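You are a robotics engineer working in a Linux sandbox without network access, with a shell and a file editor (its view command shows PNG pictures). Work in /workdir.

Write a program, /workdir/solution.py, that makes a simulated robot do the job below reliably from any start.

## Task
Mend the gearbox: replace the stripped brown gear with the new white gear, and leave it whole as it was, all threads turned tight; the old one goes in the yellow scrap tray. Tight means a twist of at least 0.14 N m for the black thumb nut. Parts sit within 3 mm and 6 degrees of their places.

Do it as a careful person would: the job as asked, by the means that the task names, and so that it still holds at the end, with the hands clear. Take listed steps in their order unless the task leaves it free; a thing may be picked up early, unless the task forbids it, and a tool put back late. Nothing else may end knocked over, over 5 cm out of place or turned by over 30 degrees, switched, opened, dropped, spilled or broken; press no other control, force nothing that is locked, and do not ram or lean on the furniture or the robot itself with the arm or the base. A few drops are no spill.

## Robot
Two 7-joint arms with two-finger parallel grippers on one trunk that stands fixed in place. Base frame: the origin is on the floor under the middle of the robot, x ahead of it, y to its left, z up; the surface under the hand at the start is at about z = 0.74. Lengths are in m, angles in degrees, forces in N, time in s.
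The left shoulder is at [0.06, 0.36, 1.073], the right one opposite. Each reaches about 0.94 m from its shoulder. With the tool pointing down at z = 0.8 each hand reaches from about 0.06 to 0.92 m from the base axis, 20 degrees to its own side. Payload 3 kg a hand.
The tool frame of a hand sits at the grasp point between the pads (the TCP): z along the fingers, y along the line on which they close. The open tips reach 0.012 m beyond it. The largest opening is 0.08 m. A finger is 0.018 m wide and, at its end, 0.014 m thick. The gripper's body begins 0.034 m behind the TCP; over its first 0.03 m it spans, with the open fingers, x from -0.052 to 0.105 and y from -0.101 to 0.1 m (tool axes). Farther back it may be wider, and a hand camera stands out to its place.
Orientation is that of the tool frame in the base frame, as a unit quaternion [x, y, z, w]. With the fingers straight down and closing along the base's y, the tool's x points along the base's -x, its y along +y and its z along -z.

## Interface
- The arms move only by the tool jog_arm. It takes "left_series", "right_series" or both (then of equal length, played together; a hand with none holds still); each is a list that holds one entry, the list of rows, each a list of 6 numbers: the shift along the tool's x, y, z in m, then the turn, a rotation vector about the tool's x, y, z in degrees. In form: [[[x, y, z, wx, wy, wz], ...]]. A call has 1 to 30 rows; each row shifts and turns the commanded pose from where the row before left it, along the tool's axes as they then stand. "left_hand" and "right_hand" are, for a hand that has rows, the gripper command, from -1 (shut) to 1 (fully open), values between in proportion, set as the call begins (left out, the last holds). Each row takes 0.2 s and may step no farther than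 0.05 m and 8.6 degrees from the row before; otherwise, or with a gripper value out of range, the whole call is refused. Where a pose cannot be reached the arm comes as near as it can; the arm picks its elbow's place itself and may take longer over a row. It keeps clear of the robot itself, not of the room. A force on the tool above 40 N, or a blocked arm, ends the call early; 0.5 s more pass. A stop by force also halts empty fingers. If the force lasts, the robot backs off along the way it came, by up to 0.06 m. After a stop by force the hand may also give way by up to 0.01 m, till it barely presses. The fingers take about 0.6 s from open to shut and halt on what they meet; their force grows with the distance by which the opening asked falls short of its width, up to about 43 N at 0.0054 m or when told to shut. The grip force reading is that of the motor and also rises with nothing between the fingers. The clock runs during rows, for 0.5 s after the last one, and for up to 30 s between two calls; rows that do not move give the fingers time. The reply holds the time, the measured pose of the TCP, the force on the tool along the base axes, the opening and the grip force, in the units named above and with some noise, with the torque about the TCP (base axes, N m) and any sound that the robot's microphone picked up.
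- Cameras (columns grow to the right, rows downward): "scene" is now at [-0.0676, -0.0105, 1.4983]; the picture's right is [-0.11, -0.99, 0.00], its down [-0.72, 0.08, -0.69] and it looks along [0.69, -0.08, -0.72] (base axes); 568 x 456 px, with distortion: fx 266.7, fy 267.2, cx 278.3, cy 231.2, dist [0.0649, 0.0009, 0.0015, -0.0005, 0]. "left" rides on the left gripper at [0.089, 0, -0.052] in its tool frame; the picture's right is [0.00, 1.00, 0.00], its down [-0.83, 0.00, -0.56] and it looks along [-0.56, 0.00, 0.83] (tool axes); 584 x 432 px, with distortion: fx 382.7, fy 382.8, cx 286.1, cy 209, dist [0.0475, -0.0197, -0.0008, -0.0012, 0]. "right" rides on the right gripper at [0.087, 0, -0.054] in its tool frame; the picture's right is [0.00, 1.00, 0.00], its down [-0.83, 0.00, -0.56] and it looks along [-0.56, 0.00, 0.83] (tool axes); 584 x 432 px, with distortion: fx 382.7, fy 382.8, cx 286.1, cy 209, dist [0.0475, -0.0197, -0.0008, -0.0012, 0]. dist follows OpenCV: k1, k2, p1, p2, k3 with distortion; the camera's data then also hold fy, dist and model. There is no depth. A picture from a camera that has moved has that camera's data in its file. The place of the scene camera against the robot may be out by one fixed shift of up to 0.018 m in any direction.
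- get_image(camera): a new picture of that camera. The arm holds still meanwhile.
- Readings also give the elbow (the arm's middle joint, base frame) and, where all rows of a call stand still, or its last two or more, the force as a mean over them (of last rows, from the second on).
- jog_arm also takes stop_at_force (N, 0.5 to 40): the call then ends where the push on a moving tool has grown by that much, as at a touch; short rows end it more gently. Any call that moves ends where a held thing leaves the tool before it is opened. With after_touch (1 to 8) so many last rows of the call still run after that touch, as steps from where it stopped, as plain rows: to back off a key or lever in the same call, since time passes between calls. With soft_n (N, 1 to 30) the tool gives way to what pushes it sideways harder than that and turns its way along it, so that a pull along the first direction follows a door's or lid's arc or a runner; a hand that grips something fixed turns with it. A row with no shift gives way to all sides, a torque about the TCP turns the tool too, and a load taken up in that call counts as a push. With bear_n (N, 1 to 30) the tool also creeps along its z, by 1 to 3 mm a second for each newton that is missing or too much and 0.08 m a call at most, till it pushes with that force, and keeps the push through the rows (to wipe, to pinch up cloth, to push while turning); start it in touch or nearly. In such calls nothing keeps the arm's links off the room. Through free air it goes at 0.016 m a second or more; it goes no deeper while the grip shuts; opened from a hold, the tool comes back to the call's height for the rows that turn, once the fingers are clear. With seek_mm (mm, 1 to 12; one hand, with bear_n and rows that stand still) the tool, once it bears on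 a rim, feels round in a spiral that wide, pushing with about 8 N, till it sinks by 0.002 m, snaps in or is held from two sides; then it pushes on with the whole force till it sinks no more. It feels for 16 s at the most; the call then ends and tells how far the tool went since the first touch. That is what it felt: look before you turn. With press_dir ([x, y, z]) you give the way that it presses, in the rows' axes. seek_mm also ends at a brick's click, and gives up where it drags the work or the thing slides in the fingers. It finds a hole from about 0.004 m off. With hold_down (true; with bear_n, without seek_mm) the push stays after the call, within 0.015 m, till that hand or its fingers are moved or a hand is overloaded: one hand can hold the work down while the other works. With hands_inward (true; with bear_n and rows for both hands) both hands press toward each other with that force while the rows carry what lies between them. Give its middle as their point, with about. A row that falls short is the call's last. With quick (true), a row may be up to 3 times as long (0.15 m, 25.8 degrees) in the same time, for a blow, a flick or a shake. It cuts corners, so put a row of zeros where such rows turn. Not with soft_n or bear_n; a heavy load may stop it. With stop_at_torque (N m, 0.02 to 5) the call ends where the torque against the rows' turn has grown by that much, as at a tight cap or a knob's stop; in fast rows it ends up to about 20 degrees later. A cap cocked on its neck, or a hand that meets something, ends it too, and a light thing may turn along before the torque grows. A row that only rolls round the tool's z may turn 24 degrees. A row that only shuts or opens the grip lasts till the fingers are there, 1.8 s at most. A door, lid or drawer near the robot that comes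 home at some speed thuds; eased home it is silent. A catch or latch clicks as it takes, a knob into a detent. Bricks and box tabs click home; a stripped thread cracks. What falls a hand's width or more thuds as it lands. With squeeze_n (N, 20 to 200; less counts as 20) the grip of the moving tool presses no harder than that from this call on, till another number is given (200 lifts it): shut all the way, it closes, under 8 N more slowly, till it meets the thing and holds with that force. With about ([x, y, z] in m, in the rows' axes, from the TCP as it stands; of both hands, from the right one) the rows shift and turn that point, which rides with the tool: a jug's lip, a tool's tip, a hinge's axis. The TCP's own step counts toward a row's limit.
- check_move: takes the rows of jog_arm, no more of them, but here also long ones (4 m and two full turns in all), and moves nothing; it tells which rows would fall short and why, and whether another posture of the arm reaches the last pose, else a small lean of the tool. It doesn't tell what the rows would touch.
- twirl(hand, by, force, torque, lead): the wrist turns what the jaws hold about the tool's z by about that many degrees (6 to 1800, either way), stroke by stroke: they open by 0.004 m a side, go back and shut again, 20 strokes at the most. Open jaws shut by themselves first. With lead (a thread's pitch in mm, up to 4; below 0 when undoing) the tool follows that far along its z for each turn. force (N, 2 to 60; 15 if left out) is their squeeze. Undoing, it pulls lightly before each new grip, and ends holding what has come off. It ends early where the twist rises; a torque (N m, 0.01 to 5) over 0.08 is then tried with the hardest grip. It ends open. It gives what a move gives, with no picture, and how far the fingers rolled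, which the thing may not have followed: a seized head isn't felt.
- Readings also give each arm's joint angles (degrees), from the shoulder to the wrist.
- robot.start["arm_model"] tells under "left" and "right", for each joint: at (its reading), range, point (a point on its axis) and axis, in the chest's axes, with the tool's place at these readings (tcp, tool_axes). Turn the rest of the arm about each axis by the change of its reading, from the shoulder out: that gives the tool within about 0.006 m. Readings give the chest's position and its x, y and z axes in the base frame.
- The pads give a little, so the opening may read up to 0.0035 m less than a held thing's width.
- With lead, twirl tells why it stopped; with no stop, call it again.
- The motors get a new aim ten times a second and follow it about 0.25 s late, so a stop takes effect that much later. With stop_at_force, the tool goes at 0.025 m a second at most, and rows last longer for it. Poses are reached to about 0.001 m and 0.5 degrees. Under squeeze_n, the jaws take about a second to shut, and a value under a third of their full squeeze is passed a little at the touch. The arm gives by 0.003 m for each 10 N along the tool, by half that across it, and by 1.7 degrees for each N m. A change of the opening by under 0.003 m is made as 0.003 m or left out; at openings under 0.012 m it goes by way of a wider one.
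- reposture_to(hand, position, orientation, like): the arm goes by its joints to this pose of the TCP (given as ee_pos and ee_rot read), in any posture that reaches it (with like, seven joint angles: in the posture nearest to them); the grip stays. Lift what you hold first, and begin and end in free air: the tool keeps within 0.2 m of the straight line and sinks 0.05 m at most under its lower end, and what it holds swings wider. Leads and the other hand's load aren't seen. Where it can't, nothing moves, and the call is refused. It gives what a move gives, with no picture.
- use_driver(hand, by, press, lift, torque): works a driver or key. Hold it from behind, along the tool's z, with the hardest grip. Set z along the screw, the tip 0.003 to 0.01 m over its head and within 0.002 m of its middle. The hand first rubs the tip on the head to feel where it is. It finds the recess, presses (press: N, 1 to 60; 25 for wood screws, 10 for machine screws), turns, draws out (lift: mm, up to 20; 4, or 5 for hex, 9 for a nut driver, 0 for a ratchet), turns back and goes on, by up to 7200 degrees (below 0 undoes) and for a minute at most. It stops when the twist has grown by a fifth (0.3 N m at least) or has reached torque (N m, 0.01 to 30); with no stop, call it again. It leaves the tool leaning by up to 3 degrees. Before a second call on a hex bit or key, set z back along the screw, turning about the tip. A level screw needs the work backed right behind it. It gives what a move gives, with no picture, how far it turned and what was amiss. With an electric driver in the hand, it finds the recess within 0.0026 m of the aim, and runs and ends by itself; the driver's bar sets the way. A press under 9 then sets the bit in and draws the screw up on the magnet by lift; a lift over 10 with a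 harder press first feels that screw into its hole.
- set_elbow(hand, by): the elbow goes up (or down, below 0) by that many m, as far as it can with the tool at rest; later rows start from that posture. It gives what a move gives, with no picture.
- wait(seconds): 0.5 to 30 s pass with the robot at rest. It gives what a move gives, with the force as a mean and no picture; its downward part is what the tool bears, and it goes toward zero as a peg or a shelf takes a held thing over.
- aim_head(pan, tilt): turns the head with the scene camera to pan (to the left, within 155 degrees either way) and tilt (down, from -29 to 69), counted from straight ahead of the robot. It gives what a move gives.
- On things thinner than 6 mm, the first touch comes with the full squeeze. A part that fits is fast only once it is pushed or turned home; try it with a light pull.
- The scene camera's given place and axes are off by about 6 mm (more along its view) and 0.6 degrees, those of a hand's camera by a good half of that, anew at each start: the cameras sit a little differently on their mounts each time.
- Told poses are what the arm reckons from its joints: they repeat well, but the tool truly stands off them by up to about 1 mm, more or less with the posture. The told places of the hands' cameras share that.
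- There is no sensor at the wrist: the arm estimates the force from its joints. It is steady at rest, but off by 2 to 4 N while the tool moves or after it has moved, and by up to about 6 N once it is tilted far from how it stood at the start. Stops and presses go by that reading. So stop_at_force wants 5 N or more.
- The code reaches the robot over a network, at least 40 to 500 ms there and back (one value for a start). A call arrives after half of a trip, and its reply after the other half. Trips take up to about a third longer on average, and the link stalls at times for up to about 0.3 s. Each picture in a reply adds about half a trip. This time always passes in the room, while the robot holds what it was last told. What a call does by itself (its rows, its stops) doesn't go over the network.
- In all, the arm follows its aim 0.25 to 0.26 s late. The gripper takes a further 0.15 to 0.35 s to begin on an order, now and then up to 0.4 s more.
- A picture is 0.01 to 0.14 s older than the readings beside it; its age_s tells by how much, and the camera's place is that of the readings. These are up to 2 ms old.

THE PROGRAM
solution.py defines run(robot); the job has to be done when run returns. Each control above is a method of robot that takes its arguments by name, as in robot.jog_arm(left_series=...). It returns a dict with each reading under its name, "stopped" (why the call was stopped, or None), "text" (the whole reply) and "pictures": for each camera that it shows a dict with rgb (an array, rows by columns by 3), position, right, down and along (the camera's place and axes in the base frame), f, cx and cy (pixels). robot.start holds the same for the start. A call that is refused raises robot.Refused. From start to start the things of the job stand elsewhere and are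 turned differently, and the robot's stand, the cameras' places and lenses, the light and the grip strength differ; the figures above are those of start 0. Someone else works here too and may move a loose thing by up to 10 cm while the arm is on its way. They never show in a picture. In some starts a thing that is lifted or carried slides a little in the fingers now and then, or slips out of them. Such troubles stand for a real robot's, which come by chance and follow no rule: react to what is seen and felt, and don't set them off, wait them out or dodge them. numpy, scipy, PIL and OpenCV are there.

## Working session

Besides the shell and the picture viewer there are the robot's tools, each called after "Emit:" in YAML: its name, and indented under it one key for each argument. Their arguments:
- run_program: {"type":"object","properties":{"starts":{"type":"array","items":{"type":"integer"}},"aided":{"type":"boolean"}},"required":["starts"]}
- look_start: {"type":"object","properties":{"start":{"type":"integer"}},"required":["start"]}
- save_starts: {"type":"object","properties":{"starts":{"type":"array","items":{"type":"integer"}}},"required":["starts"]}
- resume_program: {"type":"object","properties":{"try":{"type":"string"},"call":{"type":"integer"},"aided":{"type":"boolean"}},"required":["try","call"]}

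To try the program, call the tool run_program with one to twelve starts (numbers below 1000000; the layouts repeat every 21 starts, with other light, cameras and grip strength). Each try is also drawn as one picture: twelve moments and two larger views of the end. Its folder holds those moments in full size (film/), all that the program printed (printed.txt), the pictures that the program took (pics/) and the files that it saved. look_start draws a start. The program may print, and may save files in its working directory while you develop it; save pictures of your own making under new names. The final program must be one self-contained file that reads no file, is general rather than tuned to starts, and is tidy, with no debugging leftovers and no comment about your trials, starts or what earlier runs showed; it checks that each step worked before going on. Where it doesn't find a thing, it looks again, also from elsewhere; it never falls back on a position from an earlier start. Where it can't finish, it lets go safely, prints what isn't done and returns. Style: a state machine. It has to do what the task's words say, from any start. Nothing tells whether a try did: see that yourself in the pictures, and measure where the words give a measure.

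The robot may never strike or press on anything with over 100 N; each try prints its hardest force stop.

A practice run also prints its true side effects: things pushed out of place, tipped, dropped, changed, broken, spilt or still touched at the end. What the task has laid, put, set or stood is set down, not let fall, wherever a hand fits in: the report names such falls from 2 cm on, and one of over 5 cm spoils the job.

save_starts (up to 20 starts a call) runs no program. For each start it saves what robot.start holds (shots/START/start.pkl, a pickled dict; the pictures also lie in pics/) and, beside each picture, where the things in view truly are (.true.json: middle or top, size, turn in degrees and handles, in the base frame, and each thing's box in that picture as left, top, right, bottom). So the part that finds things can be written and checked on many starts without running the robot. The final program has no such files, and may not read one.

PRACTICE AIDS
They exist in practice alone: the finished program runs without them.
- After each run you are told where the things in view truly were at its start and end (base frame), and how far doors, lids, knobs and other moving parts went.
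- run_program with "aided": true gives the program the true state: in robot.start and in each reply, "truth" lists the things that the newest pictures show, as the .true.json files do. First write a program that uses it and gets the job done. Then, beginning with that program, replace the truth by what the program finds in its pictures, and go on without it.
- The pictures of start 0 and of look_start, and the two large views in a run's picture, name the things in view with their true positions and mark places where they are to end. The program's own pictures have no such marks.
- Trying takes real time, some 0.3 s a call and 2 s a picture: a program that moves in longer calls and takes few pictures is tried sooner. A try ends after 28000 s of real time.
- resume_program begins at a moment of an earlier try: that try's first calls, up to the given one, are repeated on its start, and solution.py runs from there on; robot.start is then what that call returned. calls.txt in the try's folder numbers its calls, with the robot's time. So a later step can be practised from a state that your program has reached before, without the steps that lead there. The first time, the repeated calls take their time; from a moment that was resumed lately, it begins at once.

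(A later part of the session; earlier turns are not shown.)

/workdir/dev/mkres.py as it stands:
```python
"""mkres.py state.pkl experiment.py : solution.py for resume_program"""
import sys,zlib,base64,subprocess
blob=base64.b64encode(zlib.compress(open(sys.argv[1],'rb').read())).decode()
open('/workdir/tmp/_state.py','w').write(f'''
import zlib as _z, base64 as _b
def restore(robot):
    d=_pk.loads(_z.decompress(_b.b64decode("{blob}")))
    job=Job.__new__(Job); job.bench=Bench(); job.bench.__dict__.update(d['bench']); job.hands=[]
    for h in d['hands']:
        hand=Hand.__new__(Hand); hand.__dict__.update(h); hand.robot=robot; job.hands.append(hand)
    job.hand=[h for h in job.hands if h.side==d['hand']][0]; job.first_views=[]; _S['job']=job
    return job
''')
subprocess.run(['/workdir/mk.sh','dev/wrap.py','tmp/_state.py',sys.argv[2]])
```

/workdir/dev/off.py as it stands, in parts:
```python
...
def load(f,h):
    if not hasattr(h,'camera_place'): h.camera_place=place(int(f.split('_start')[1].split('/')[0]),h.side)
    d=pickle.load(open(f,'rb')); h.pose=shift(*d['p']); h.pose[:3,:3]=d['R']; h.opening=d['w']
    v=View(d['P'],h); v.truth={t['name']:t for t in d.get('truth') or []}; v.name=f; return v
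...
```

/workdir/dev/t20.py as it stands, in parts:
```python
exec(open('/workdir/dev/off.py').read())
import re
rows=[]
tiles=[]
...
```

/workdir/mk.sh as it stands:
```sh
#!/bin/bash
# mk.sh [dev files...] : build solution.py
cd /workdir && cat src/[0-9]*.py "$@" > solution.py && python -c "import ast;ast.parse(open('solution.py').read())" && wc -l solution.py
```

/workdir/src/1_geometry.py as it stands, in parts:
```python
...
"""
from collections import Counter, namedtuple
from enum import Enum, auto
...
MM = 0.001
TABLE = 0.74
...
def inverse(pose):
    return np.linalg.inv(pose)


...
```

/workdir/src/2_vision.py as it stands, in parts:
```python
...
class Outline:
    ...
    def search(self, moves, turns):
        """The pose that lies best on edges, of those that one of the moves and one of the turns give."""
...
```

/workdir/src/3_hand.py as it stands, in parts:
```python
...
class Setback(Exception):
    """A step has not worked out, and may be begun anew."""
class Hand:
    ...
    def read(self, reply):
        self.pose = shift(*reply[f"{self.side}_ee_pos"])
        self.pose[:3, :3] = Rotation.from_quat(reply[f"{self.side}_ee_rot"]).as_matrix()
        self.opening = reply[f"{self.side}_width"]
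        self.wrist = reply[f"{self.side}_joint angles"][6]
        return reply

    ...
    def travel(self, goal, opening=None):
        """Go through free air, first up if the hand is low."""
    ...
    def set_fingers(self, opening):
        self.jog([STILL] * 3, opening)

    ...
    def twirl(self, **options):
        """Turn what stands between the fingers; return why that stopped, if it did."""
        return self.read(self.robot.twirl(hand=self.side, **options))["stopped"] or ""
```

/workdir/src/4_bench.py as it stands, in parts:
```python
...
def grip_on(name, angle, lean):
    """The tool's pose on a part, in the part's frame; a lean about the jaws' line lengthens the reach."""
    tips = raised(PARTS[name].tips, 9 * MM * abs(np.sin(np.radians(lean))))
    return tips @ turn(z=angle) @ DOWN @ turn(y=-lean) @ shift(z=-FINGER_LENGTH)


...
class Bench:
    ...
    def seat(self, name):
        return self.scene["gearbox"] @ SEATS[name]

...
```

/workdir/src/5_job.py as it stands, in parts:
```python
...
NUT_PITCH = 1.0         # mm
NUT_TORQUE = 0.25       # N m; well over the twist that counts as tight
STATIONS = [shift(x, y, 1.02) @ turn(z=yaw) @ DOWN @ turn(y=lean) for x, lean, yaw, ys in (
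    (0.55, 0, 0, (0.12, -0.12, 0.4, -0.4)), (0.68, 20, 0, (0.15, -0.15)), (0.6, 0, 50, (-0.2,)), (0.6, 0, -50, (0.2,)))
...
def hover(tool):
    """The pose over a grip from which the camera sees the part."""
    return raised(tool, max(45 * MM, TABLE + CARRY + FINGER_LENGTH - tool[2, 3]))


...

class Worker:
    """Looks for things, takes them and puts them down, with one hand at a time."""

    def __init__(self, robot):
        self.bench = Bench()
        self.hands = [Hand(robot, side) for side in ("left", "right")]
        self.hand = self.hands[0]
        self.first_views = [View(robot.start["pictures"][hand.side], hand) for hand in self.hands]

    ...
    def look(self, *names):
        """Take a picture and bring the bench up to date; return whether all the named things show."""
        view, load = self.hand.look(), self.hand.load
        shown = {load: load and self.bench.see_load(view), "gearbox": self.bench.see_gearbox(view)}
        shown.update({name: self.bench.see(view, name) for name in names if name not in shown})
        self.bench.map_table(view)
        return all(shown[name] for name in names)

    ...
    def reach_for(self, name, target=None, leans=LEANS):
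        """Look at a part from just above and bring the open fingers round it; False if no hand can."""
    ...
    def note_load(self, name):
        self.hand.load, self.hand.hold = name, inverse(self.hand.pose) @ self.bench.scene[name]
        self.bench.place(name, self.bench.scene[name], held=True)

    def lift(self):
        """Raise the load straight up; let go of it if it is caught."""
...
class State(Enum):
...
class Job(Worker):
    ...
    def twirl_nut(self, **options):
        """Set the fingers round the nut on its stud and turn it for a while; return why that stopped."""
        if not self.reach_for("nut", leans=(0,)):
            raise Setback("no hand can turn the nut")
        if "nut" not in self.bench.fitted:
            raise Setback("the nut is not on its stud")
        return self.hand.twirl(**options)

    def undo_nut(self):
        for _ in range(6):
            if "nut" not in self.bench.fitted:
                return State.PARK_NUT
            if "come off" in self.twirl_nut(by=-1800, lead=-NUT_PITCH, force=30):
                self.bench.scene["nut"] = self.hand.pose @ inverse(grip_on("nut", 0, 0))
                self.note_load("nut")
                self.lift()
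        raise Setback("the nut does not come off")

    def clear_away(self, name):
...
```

Emit:
resume_program:
  try: "runs/015_start107"
  call: 136
  aided: true

```text
start 107: the program ran to its end; ended at 1173 s after 517 calls; force stops 0; side effects: gb nut is still touched; picture: runs/017_start107/film.png
truly, at the start (base frame, m): new white gear middle [0.711, 0.146, 0.751], turned -177.0 degrees; large green gear middle [0.735, -0.029, 0.766], turned -90.0 degrees; clear gearbox cover middle [0.735, -0.022, 0.788], turned -90.0 degrees; black thumb nut middle [0.735, -0.072, 0.79], turned -90.0 degrees; stripped brown gear middle [0.735, 0.002, 0.765], turned -90.0 degrees; scrap top [0.664, -0.164, 0.744], turned -90.0 degrees; yellow scrap tray middle [0.664, -0.164, 0.751], turned -90.0 degrees; white block middle [0.838, 0.144, 0.752], turned -22.0 degrees; green block middle [0.843, 0.196, 0.752], turned -39.0 degrees; orange block middle [0.843, 0.092, 0.752], turned -5.0 degrees; front carton flap middle [0.878, 0.337, 0.825], turned to 25.0 degrees (shut 180.0, open 0.0)
truly, at the end (base frame, m): new white gear middle [0.735, 0.002, 0.765], turned -123.0 degrees; large green gear middle [0.735, -0.029, 0.766], turned -105.0 degrees; clear gearbox cover middle [0.735, -0.021, 0.788], turned -90.0 degrees; black thumb nut middle [0.735, -0.072, 0.79], turned 118.0 degrees; stripped brown gear middle [0.662, -0.163, 0.755], turned -106.0 degrees; scrap top [0.664, -0.164, 0.744], turned -90.0 degrees; yellow scrap tray middle [0.664, -0.164, 0.751], turned -90.0 degrees; cross screwdriver middle [0.845, -0.16, 0.755], turned -82.0 degrees; orange block middle [0.843, 0.092, 0.752], turned -5.0 degrees; blue block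 middle [0.885, 0.096, 0.752], turned -56.0 degrees; white block middle [0.838, 0.144, 0.752], turned -22.0 degrees; yellow block middle [0.89, 0.148, 0.752], turned -73.0 degrees; belt speed dial middle [0.995, 0.026, 0.786], turned to 0.0 degrees (shut -120.0, open 120.0); green block middle [0.843, 0.196, 0.752], turned -39.0 degrees; red block middle [0.885, 0.2, 0.752], turned -90.0 degrees; parts scale middle [0.96, -0.32, 0.749], turned -90.0 degrees
truly, parts that move: front carton flap turns from 180 (shut) to 0 (open) degrees: 25 at the start, 25 to 25 on the way, 25 at the end; belt speed dial turns from -120 (shut) to 120 (open) degrees: 0 at the start, 0 to 0 on the way, 0 at the end
.3, 0.1, -0.2]
shut tz 0.022 sd 0.068 halves 0.04 0.00 tool 23.0 nut 109.0 grip 43.7 0.02 [-0.2, -0.1, 0.4]
tight 0 tz 0.059 sd 0.069 halves 0.01 0.10 tool 22.0 nut 110.0 grip 43.9 0.02 [-1.0, 0.4, 0.1]
tight 1 tz 0.033 sd 0.069 halves 0.04 0.02 tool 21.0 nut 110.0 grip 44.3 0.02 [-0.7, -0.8, 0.6]
tight 2 tz 0.029 sd 0.050 halves 0.01 0.05 tool 20.0 nut 110.0 grip 44.3 0.02 [-0.4, -0.6, -0.3]
tight 3 tz 0.054 sd 0.070 halves 0.11 0.00 tool 19.0 nut 109.0 grip 43.9 0.02 [-0.5, -1.5, -0.3]
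tight 4 tz 0.033 sd 0.068 halves 0.03 0.03 tool 18.1 nut 108.0 grip 43.9 0.02 [-0.1, -1.0, -0.4]
tight 5 tz 0.023 sd 0.061 halves 0.04 0.00 tool 17.1 nut 108.0 grip 43.5 0.02 [1.4, 0.0, -0.3]
tight+ 0 tz 0.038 sd 0.059 halves 0.04 0.04 tool 13.0 nut 104.0 grip 44.3 0.02 [0.4, -0.9, -2.2]
tight+ 1 tz 0.048 sd 0.077 halves 0.06 0.04 tool 9.0 nut 101.0 grip 44.1 0.02 [-1.3, -1.0, -0.7]
tight+ 2 tz 0.076 sd 0.063 halves 0.09 0.06 tool 5.2 nut 99.0 grip 43.9 0.02 [0.6, -1.1, -2.5]
tight+ 3 tz 0.084 sd 0.074 halves 0.08 0.08 tool 1.2 nut 96.0 grip 44.4 0.02 [-1.0, -2.0, -0.3]
tight+ 4 tz 0.064 sd 0.078 halves 0.10 0.03 tool -2.7 nut 95.0 grip 44.4 0.02 [-2.3, -1.7, -1.1]
tight+ 5 tz 0.049 sd 0.075 halves 0.06 0.04 tool -6.7 nut 95.0 grip 44.1 0.02 [0.0, -1.9, 0.0]
open tz 0.051 sd 0.007 halves 0.05 0.05 tool -6.7 nut 95.0 grip 0.0 0.0322 [0.9, -1.3, -1.1]
undo 0 tz 0.110 sd 0.065 halves 0.10 0.12 tool -6.0 nut 95.0 grip 43.3 0.02 [1.1, -1.3, -0.9]
undo 1 tz 0.151 sd 0.067 halves 0.14 0.16 tool -4.9 nut 96.0 grip 44.0 0.02 [-0.1, -1.7, -0.7]
undo 2 tz 0.131 sd 0.068 halves 0.15 0.11 tool -3.7 nut 96.0 grip 44.2 0.02 [-0.5, -2.7, 0.0]
undo 3 tz 0.104 sd 0.055 halves 0.10 0.11 tool -2.8 nut 96.0 grip 43.9 0.02 [0.3, -2.8, -0.7]
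undo 4 tz 0.077 sd 0.061 halves 0.06 0.09 tool -2.0 nut 96.0 grip 43.9 0.02 [-0.3, -2.2, 0.0]
undo 5 tz 0.141 sd 0.069 halves 0.14 0.14 tool -0.8 nut 96.0 grip 44.1 0.02 [0.6, -1.6, -0.6]
undo+ 0 tz 0.038 sd 0.081 halves 0.05 0.03 tool 4.0 nut 97.0 grip 43.6 0.02 [0.1, -2.2, -0.7]
undo+ 1 tz 0.149 sd 0.063 halves 0.13 0.16 tool 8.9 nut 98.0 grip 44.0 0.02 [2.7, -0.5, -1.3]
undo+ 2 tz 0.124 sd 0.059 halves 0.13 0.11 tool 13.9 nut 103.0 grip 44.6 0.02 [0.1, -0.8, -0.6]
undo+ 3 tz 0.146 sd 0.061 halves 0.12 0.17 tool 19.0 nut 108.0 grip 44.1 0.02 [1.7, -0.2, -1.1]
undo+ 4 tz 0.111 sd 0.049 halves 0.11 0.11 tool 24.1 nut 114.0 grip 44.3 0.02 [2.2, -1.1, -0.9]
undo+ 5 tz 0.096 sd 0.045 halves 0.11 0.08 tool 28.8 nut 118.0 grip 43.9 0.02 [1.4, 0.1, -0.6]
t 1172.6
```

```bash
cd /workdir && cat > dev/x1.py <<'E'
def _run(robot):
    job=restore(robot); h=job.hand
    def yaw():
        v=h.look(); tr=_S['truth'].get('black thumb nut'); return tr and (tr['yaw'],tr['foot_top_z'][0])
    job.reach_for('nut',leans=(0,))
    print('begin',yaw())
    for T in (0.05,0.1,0.14,0.2,0.25,0.25,0.3,0.4,0.5,0.7,1.0):
        r=h.read(robot.twirl(hand=h.side,by=-100,lead=-1.0,force=40)); a=yaw()
        r=h.read(robot.twirl(hand=h.side,by=400,lead=1.0,force=25,torque=T))
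        print(T,'from',a,'to',yaw(),r['stopped'],[l for l in r['text'].split('\n') if l.startswith(('fingers','strokes','sound'))],round(h.pose[2,3]-TABLE,4))
E
python dev/mkres.py runs/015_start107/s_136_inspect.pkl dev/x1.py
```

```text
1457 solution.py
```

Emit:
resume_program:
  try: "runs/015_start107"
  call: 136
  aided: true

```text
start 107: the program ran to its end; ended at 943 s after 48 calls; force stops 0; side effects: none; picture: runs/018_start107/film.png
truly, at the start (base frame, m): new white gear middle [0.711, 0.146, 0.751], turned -177.0 degrees; large green gear middle [0.735, -0.029, 0.766], turned -90.0 degrees; clear gearbox cover middle [0.735, -0.022, 0.788], turned -90.0 degrees; black thumb nut middle [0.735, -0.072, 0.79], turned -90.0 degrees; stripped brown gear middle [0.735, 0.002, 0.765], turned -90.0 degrees; scrap top [0.664, -0.164, 0.744], turned -90.0 degrees; yellow scrap tray middle [0.664, -0.164, 0.751], turned -90.0 degrees; white block middle [0.838, 0.144, 0.752], turned -22.0 degrees; green block middle [0.843, 0.196, 0.752], turned -39.0 degrees; orange block middle [0.843, 0.092, 0.752], turned -5.0 degrees; front carton flap middle [0.878, 0.337, 0.825], turned to 25.0 degrees (shut 180.0, open 0.0)
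truly, at the end (base frame, m): new white gear middle [0.735, 0.002, 0.765], turned -123.0 degrees; large green gear middle [0.735, -0.029, 0.766], turned -105.0 degrees; clear gearbox cover middle [0.735, -0.021, 0.788], turned -90.0 degrees; black thumb nut middle [0.735, -0.072, 0.79], turned 96.0 degrees; stripped brown gear middle [0.662, -0.163, 0.755], turned -106.0 degrees; scrap top [0.664, -0.164, 0.744], turned -90.0 degrees; yellow scrap tray middle [0.664, -0.164, 0.751], turned -90.0 degrees; cross screwdriver middle [0.845, -0.16, 0.755], turned -82.0 degrees; orange block middle [0.843, 0.092, 0.752], turned -5.0 degrees; blue block middle [0.885, 0.096, 0.752], turned -56.0 degrees; white block middle [0.838, 0.144, 0.752], turned -22.0 degrees; yellow block middle [0.89, 0.148, 0.752], turned -73.0 degrees; belt speed dial middle [0.995, 0.026, 0.786], turned to 0.0 degrees (shut -120.0, open 120.0); green block middle [0.843, 0.196, 0.752], turned -39.0 degrees; red block middle [0.885, 0.2, 0.752], turned -90.0 degrees; parts scale middle [0.96, -0.32, 0.749], turned -90.0 degrees
truly, parts that move: front carton flap turns from 180 (shut) to 0 (open) degrees: 25 at the start, 25 to 25 on the way, 25 at the end; belt speed dial turns from -120 (shut) to 120 (open) degrees: 0 at the start, 0 to 0 on the way, 0 at the end
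begin (108.0, 0.783)
0.05 from (-152.0, 0.783) to (145.0, 0.783) the twist at the wrist rose to the torque asked for ['fingers rolled: 64.0', 'strokes: 3'] 0.0581
0.1 from (-115.0, 0.783) to (125.0, 0.783) the twist at the wrist rose to the torque asked for ['fingers rolled: 111.0', 'strokes: 3'] 0.0583
0.14 from (-135.0, 0.783) to (119.0, 0.783) the twist at the wrist rose to the torque asked for ['fingers rolled: 90.0', 'strokes: 3'] 0.0589
0.2 from (-140.0, 0.783) to (109.0, 0.783) the twist at the wrist rose to the torque asked for ['fingers rolled: 124.0', 'strokes: 3'] 0.0585
0.25 from (-152.0, 0.783) to (105.0, 0.783) the twist at the wrist rose to the torque asked for ['fingers rolled: 125.0', 'strokes: 4'] 0.0587
0.25 from (-156.0, 0.783) to (106.0, 0.783) the twist at the wrist rose to the torque asked for ['fingers rolled: 84.0', 'strokes: 3'] 0.0593
0.3 from (-154.0, 0.783) to (107.0, 0.783) the twist at the wrist rose to the torque asked for ['fingers rolled: 128.0', 'strokes: 3'] 0.0591
0.4 from (-152.0, 0.783) to (98.0, 0.783) it turns too hard, or the strokes slip, at about 0.36 N m ['fingers rolled: 110.0', 'strokes: 3'] 0.0589
0.5 from (-165.0, 0.783) to (98.0, 0.783) it turns too hard, or the strokes slip, at about 0.41 N m ['fingers rolled: 83.0', 'strokes: 3'] 0.0588
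0.7 from (-172.0, 0.783) to (101.0, 0.783) it turns too hard, or the strokes slip, at about 0.36 N m ['fingers rolled: 74.0', 'strokes: 3'] 0.0589
1.0 from (-160.0, 0.783) to (96.0, 0.783) it turns too hard, or the strokes slip, at about 0.44 N m ['fingers rolled: 95.0', 'strokes: 3'] 0.059
t 942.6
```

```bash
cd /workdir && cat > dev/x1.py <<'E'
def _run(robot):
    job=restore(robot); h=job.hand
    def yaw():
        v=h.look(); tr=_S['truth'].get('black thumb nut'); return tr and (tr['yaw'],tr['foot_top_z'][0])
    job.reach_for('nut',leans=(0,)); h=job.hand
    print('begin',yaw())
    for T in (0.1,0.14,0.2,0.25,0.3,0.35,1.0,1.0,1.0):
        r=h.read(robot.twirl(hand=h.side,by=200,lead=1.0,force=25,torque=T))
        print(T,'to',yaw(),r['stopped'],[l for l in r['text'].split('\n') if l.startswith(('fingers','strokes','sound'))],round(h.pose[2,3]-TABLE,4))
    for k in range(3):
        job.hand.travel(hover(h.pose)); job.reach_for('nut',leans=(0,)); h=job.hand
        h.set_fingers(0.0)
        r=h.read(robot.jog_arm(**{h.side+'_series':[[[0,0,0,0,0,(5,12,23)[k]]]*4]}))
        print('fast',yaw(),r['stopped'],r[h.side+'_torque'],r[h.side+'_grip_force'],[l for l in r['text'].split('\n') if 'sound' in l])
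        h.set_fingers(0.032)
    for T in (0.05,0.1,0.14,0.2,0.25,0.35,1.0):
        r=h.read(robot.twirl(hand=h.side,by=-100,lead=-1.0,force=40)); a=yaw()
        r=h.read(robot.twirl(hand=h.side,by=400,lead=1.0,force=25,torque=T))
        print(T,'from',a,'to',yaw(),r['stopped'],[l for l in r['text'].split('\n') if l.startswith(('fingers','strokes','sound'))],round(h.pose[2,3]-TABLE,4))
E
ls runs/015_start115/s_*undo*; python dev/mkres.py runs/015_start107/s_020_undo_nut.pkl dev/x1.py; python - <<'E'
import pickle
print([ (s,pickle.load(open(f'/workdir/shots/{s}/start.pkl','rb')).keys()) for s in (0,)])
E
```

```text
runs/015_start115/s_019_undo_nut.pkl
1466 solution.py
[(0, dict_keys(['stopped', 'text', 'time_s', 'left_ee_pos', 'left_ee_rot', 'left_wrist_force', 'left_torque', 'left_width', 'left_grip_force', 'left_joint angles', 'left_elbow', 'right_ee_pos', 'right_ee_rot', 'right_wrist_force', 'right_torque', 'right_width', 'right_grip_force', 'right_joint angles', 'right_elbow', 'chest position', 'chest axes', 'head pan, tilt', 'pictures', 'arm_model']))]
```

Emit:
resume_program:
  try: "runs/015_start107"
  call: 20
  aided: true

```text
start 107: the program ran to its end; ended at 480 s after 74 calls; force stops 0; side effects: none; picture: runs/019_start107/film.png
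truly, at the start (base frame, m): new white gear middle [0.711, 0.146, 0.751], turned -177.0 degrees; large green gear middle [0.735, -0.029, 0.766], turned -90.0 degrees; clear gearbox cover middle [0.735, -0.022, 0.788], turned -90.0 degrees; black thumb nut middle [0.735, -0.072, 0.79], turned -90.0 degrees; stripped brown gear middle [0.735, 0.002, 0.765], turned -90.0 degrees; scrap top [0.664, -0.164, 0.744], turned -90.0 degrees; yellow scrap tray middle [0.664, -0.164, 0.751], turned -90.0 degrees; white block middle [0.838, 0.144, 0.752], turned -22.0 degrees; green block middle [0.843, 0.196, 0.752], turned -39.0 degrees; orange block middle [0.843, 0.092, 0.752], turned -5.0 degrees; front carton flap middle [0.878, 0.337, 0.825], turned to 25.0 degrees (shut 180.0, open 0.0)
truly, at the end (base frame, m): new white gear middle [0.711, 0.146, 0.751], turned -177.0 degrees; large green gear middle [0.735, -0.029, 0.766], turned -90.0 degrees; clear gearbox cover middle [0.735, -0.021, 0.788], turned -90.0 degrees; black thumb nut middle [0.735, -0.072, 0.79], turned -120.0 degrees; stripped brown gear middle [0.735, 0.002, 0.765], turned -90.0 degrees; scrap top [0.664, -0.164, 0.744], turned -90.0 degrees; yellow scrap tray middle [0.664, -0.164, 0.751], turned -90.0 degrees; cross screwdriver middle [0.845, -0.16, 0.755], turned -82.0 degrees; orange block middle [0.843, 0.092, 0.752], turned -5.0 degrees; blue block middle [0.885, 0.096, 0.752], turned -56.0 degrees; white block middle [0.838, 0.144, 0.752], turned -22.0 degrees; yellow block middle [0.89, 0.148, 0.752], turned -73.0 degrees; belt speed dial middle [0.995, 0.026, 0.786], turned to 0.0 degrees (shut -120.0, open 120.0); green block middle [0.843, 0.196, 0.752], turned -39.0 degrees; red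 block middle [0.885, 0.2, 0.752], turned -90.0 degrees; parts scale middle [0.96, -0.32, 0.749], turned -90.0 degrees
truly, parts that move: front carton flap turns from 180 (shut) to 0 (open) degrees: 25 at the start, 25 to 25 on the way, 25 at the end; belt speed dial turns from -120 (shut) to 120 (open) degrees: 0 at the start, 0 to 0 on the way, 0 at the end; right carton flap turns from 180 (shut) to 0 (open) degrees: 38 at the start, 38 to 38 on the way, 38 at the end; parts scale tare button slides from 0 (shut) to 2 (open) mm: -0 at the start, -0 to -0 on the way, -0 at the end
begin (-90.0, 0.783)
0.1 to (-96.0, 0.783) the twist at the wrist rose to the torque asked for ['fingers rolled: 2.0', 'strokes: 2'] 0.0589
0.14 to (-100.0, 0.783) the twist at the wrist rose to the torque asked for ['fingers rolled: 2.0', 'strokes: 2'] 0.0588
0.2 to (-115.0, 0.783) None ['fingers rolled: 200.0', 'strokes: 6'] 0.0591
0.25 to (-117.0, 0.783) None ['fingers rolled: 200.0', 'strokes: 2'] 0.0589
0.3 to (-118.0, 0.783) None ['fingers rolled: 200.0', 'strokes: 2'] 0.0579
0.35 to (-119.0, 0.783) None ['fingers rolled: 200.0', 'strokes: 2'] 0.0582
1.0 to (-120.0, 0.783) None ['fingers rolled: 200.0', 'strokes: 3'] 0.0586
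1.0 to (-121.0, 0.783) None ['fingers rolled: 200.0', 'strokes: 3'] 0.0587
1.0 to (-122.0, 0.783) None ['fingers rolled: 200.0', 'strokes: 3'] 0.0585
fast (-123.0, 0.783) None [0.11, -0.1, 0.32] 44.3 []
fast (-124.0, 0.783) None [-0.07, 0.13, 0.17] 44.0 []
fast (-128.0, 0.783) None [0.08, 0.08, 0.09] 43.6 []
0.05 from (-63.0, 0.783) to (-72.0, 0.783) the twist at the wrist rose to the torque asked for ['fingers rolled: 9.0', 'strokes: 2'] 0.0606
0.1 from (28.0, 0.783) to (-96.0, 0.783) the twist at the wrist rose to the torque asked for ['fingers rolled: 114.0', 'strokes: 3'] 0.0602
0.14 from (4.0, 0.783) to (-97.0, 0.783) the twist at the wrist rose to the torque asked for ['fingers rolled: 90.0', 'strokes: 3'] 0.0603
0.2 from (3.0, 0.783) to (-108.0, 0.783) the twist at the wrist rose to the torque asked for ['fingers rolled: 126.0', 'strokes: 3'] 0.0605
0.25 from (-8.0, 0.783) to (-110.0, 0.783) the twist at the wrist rose to the torque asked for ['fingers rolled: 100.0', 'strokes: 3'] 0.0606
0.35 from (-13.0, 0.783) to (-113.0, 0.783) the twist at the wrist rose to the torque asked for ['fingers rolled: 126.0', 'strokes: 3'] 0.0602
1.0 from (-12.0, 0.783) to (-120.0, 0.783) it turns too hard, or the strokes slip, at about 0.43 N m ['fingers rolled: 100.0', 'strokes: 3'] 0.0603
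t 479.5
```

```bash
cd /workdir && python - <<'E'
def sub(f,a,b):
    s=open(f).read(); assert s.count(a)==1,(f,a,s.count(a)); open(f,'w').write(s.replace(a,b))
J='src/5_job.py'
sub(J,'NUT_TORQUE = 0.25       # N m; well over the twist that counts as tight','NUT_TORQUE = 0.3        # N m; the twist to ask for, well over that which counts as tight\nNUT_TIGHT = 0.2         # N m; the least twist to put up with if the fingers slip before that')
sub(J,'''    def undo_nut(self):
        for _ in range(6):
            if "nut" not in self.bench.fitted:
                return State.PARK_NUT
            if "come off" in self.twirl_nut(by=-1800, lead=-NUT_PITCH, force=30):
                self.bench.scene["nut"] = self.hand.pose @ inverse(grip_on("nut", 0, 0))
                self.note_load("nut")
                self.lift()
        raise Setback("the nut does not come off")
''','''    def unscrew(self):
        for _ in range(6):
            if "nut" not in self.bench.fitted:
                return
            if "come off" in self.twirl_nut(by=-1800, lead=-NUT_PITCH, force=30):
                self.bench.scene["nut"] = self.hand.pose @ inverse(grip_on("nut", 0, 0))
                self.note_load("nut")
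                self.lift()
        raise Setback("the nut does not come off")

    def undo_nut(self):
        self.unscrew()
        return State.PARK_NUT
''')
sub(J,'''        for _ in range(6):
            if "nut" not in self.bench.fitted:
                return State.FIT_NUT
            if "torque asked for" in self.twirl_nut(by=1800, lead=NUT_PITCH, force=25, torque=NUT_TORQUE):
                self.hand.travel(hover(self.hand.pose))
                if self.look("nut") and self.bench.scene["nut"][2, 3] - self.bench.seat("nut")[2, 3] < 1.8 * MM:
                    return State.INSPECT
        raise Setback("the nut does not come tight on the cover")
''','''        gap = np.inf
        for _ in range(6):
            if "nut" not in self.bench.fitted:
                return State.FIT_NUT
            twist = twist_reached(self.twirl_nut(by=1800, lead=NUT_PITCH, force=25, torque=NUT_TORQUE))
            self.hand.travel(hover(self.hand.pose))
            if not self.look("nut"):
                raise Setback("the nut does not show on its stud")
            before, gap = gap, self.bench.scene["nut"][2, 3] - self.bench.seat("nut")[2, 3]
            if twist >= NUT_TIGHT and gap < SEATED:
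                return State.INSPECT
            if twist >= NUT_TIGHT or before - gap < 1 * MM and gap >= SEATED:
                self.unscrew()      # it has jammed or has missed its thread, and is started afresh
            elif before < SEATED:
                self.twirl_nut(by=-120, lead=-NUT_PITCH, force=40)      # only a rising twist can be felt
        raise Setback("the nut does not come tight on the cover")
''')
sub(J,'''class Worker:''','''def twist_reached(stop):
    """The twist at which a twirl has ended, by its own account; 0 if it has met none."""
    slipped = re.search(r"at about ([\\d.]+) N m", stop)
    return float(slipped.group(1)) if slipped else NUT_TORQUE * ("torque asked for" in stop)


class Worker:''')
sub(J,'''STATIONS = [''','''SEATED = 1.8 * MM       # a nut that looks to be this near to the cover bears on it
STATIONS = [''')
sub('src/1_geometry.py','from collections import','import re\nfrom collections import')
E
./mk.sh dev/wrap.py; for d in runs/015_start*; do awk '/STATE tighten/{f=1} /STATE inspect/{f=0} f&&/measure gearbox/{g=$8} f&&/measure nut/{printf "%.1f(%s) ",$9-g,$18} f&&/twirl/{match($0,/rolled: [0-9]*/); printf "[%s] ",substr($0,RSTART+8,RLENGTH-8)}' $d/log.txt | tr -d '\n'; echo; done; grep -h "measure nut" runs/015_start107/log.txt | tail -1
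```

```text
1459 solution.py
77.1(TRUE(735) [1010] 73.6(TRUE(735) [474] 73.0(TRUE(735) 
-23.1(TRUE(685) [1010] -26.1(TRUE(685) [433] -27.2(TRUE(685) 
-23.8(TRUE(685) [1010] -26.2(TRUE(685) [475] -27.0(TRUE(685) 
78.0(TRUE(685) [1020] 74.7(TRUE(685) [432] 73.5(TRUE(685) 
25.4(TRUE(685) [1110] 22.0(TRUE(685) [601] 20.9(TRUE(685) 
126.7(TRUE(735) [1020] 124.3(TRUE(735) [432] 122.1(TRUE(735) 
-24.7(TRUE(735) [1110] -28.0(TRUE(735) [791] -27.7(TRUE(735) 
-23.3(TRUE(735) [1010] -26.2(TRUE(735) [422] -28.1(TRUE(735) 
26.0(TRUE(685) [1020] 23.1(TRUE(685) [432] 22.8(TRUE(685) 
75.4(TRUE(735) [1010] 72.2(TRUE(735) [422] 70.7(TRUE(735) 
-73.9(TRUE(785) [1100] -77.1(TRUE(785) [589] -77.6(TRUE(785) 
-73.4(TRUE(735) [1110] -76.7(TRUE(735) [394] -77.9(TRUE(735) 
 596.5 #136       measure nut 78 q=0.73 (735.2 -71.8 43.6 h-2.4 t0.1) from (734.9 -72.4 47.3 h0.1 t0.1) TRUE(735 -72 43 y108 t0)
```

```bash
cd /workdir && cat > dev/nutgap.py <<'E'
import re,sys
for d in sys.argv[1:]:
    on=False; out=[]
    for l in open(d+'/log.txt'):
        if 'STATE' in l: on='tighten' in l
        if not on: continue
        m=re.search(r'measure (gearbox|nut) \d+ q=(\S+) \(\S+ \S+ (\S+)',l)
        if m and m[1]=='gearbox': g=float(m[3])
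        elif m:
            t=re.search(r'TRUE\(\S+ \S+ (\S+)',l); out.append(f"{float(m[3])-g-43:.1f}({int(t[1])-43 if t else '?'})")
        m=re.search(r'rolled: (\S+?)\.',l)
        if m: out.append(f"[{m[1]}{' STOP '+l.split('STOP')[1].split('[')[0][-22:] if 'STOP' in l else ''}]")
    print(d[5:],' '.join(out))
E
python dev/nutgap.py runs/014_* runs/015_*
```

```text
014_start0 3.6(4) [1010] 0.8(1) [500 STOP  the torque asked for ] 0.0(0)
014_start1 4.1(4) [1100] 1.6(1) [472 STOP  the torque asked for ] -0.6(0)
014_start12 3.5(4) [1000] 0.5(1) [530 STOP  the torque asked for ] -0.7(0)
014_start16 3.9(4) [1000] 1.1(1) [464 STOP  the torque asked for ] 0.5(0)
014_start18 4.5(4) [1020] 0.8(1) [432 STOP  the torque asked for ] -0.3(0)
014_start19 3.0(4) [1100] 0.0(1) [472 STOP  the torque asked for ] -0.7(0)
014_start4 3.6(4) [1100] 0.4(1) [332 STOP  the torque asked for ] 0.5(0)
014_start7 3.6(4) [1030] 0.7(1) [442 STOP  the torque asked for ] 0.1(0)
015_start107 3.5(4) [1010] 0.6(1) [474 STOP  the torque asked for ] -0.7(0)
015_start108 3.8(4) [1010] 0.9(1) [433 STOP  the torque asked for ] -0.2(0)
015_start110 3.5(4) [1010] 1.1(1) [475 STOP  the torque asked for ] -0.5(0)
015_start111 3.6(4) [1020] 0.6(1) [432 STOP  the torque asked for ] -0.7(0)
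015_start113 3.7(4) [1110] 0.0(1) [601 STOP  the torque asked for ] -0.8(0)
015_start114 3.5(4) [1020] 1.0(1) [432 STOP  the torque asked for ] -0.7(0)
015_start115 3.3(4) [1110] 0.1(1) [791 STOP  the torque asked for ] -0.3(0)
015_start116 4.2(4) [1010] 1.3(1) [422 STOP  the torque asked for ] -0.2(0)
015_start118 3.7(4) [1020] 0.9(1) [432 STOP  the torque asked for ] 0.4(0)
015_start119 3.6(4) [1010] 0.8(1) [422 STOP  the torque asked for ] -0.6(0)
015_start120 3.4(4) [1100] 0.4(1) [589 STOP  the torque asked for ] -0.3(0)
015_start122 4.0(4) [1110] 0.8(1) [394 STOP  the torque asked for ] -0.9(0)
```

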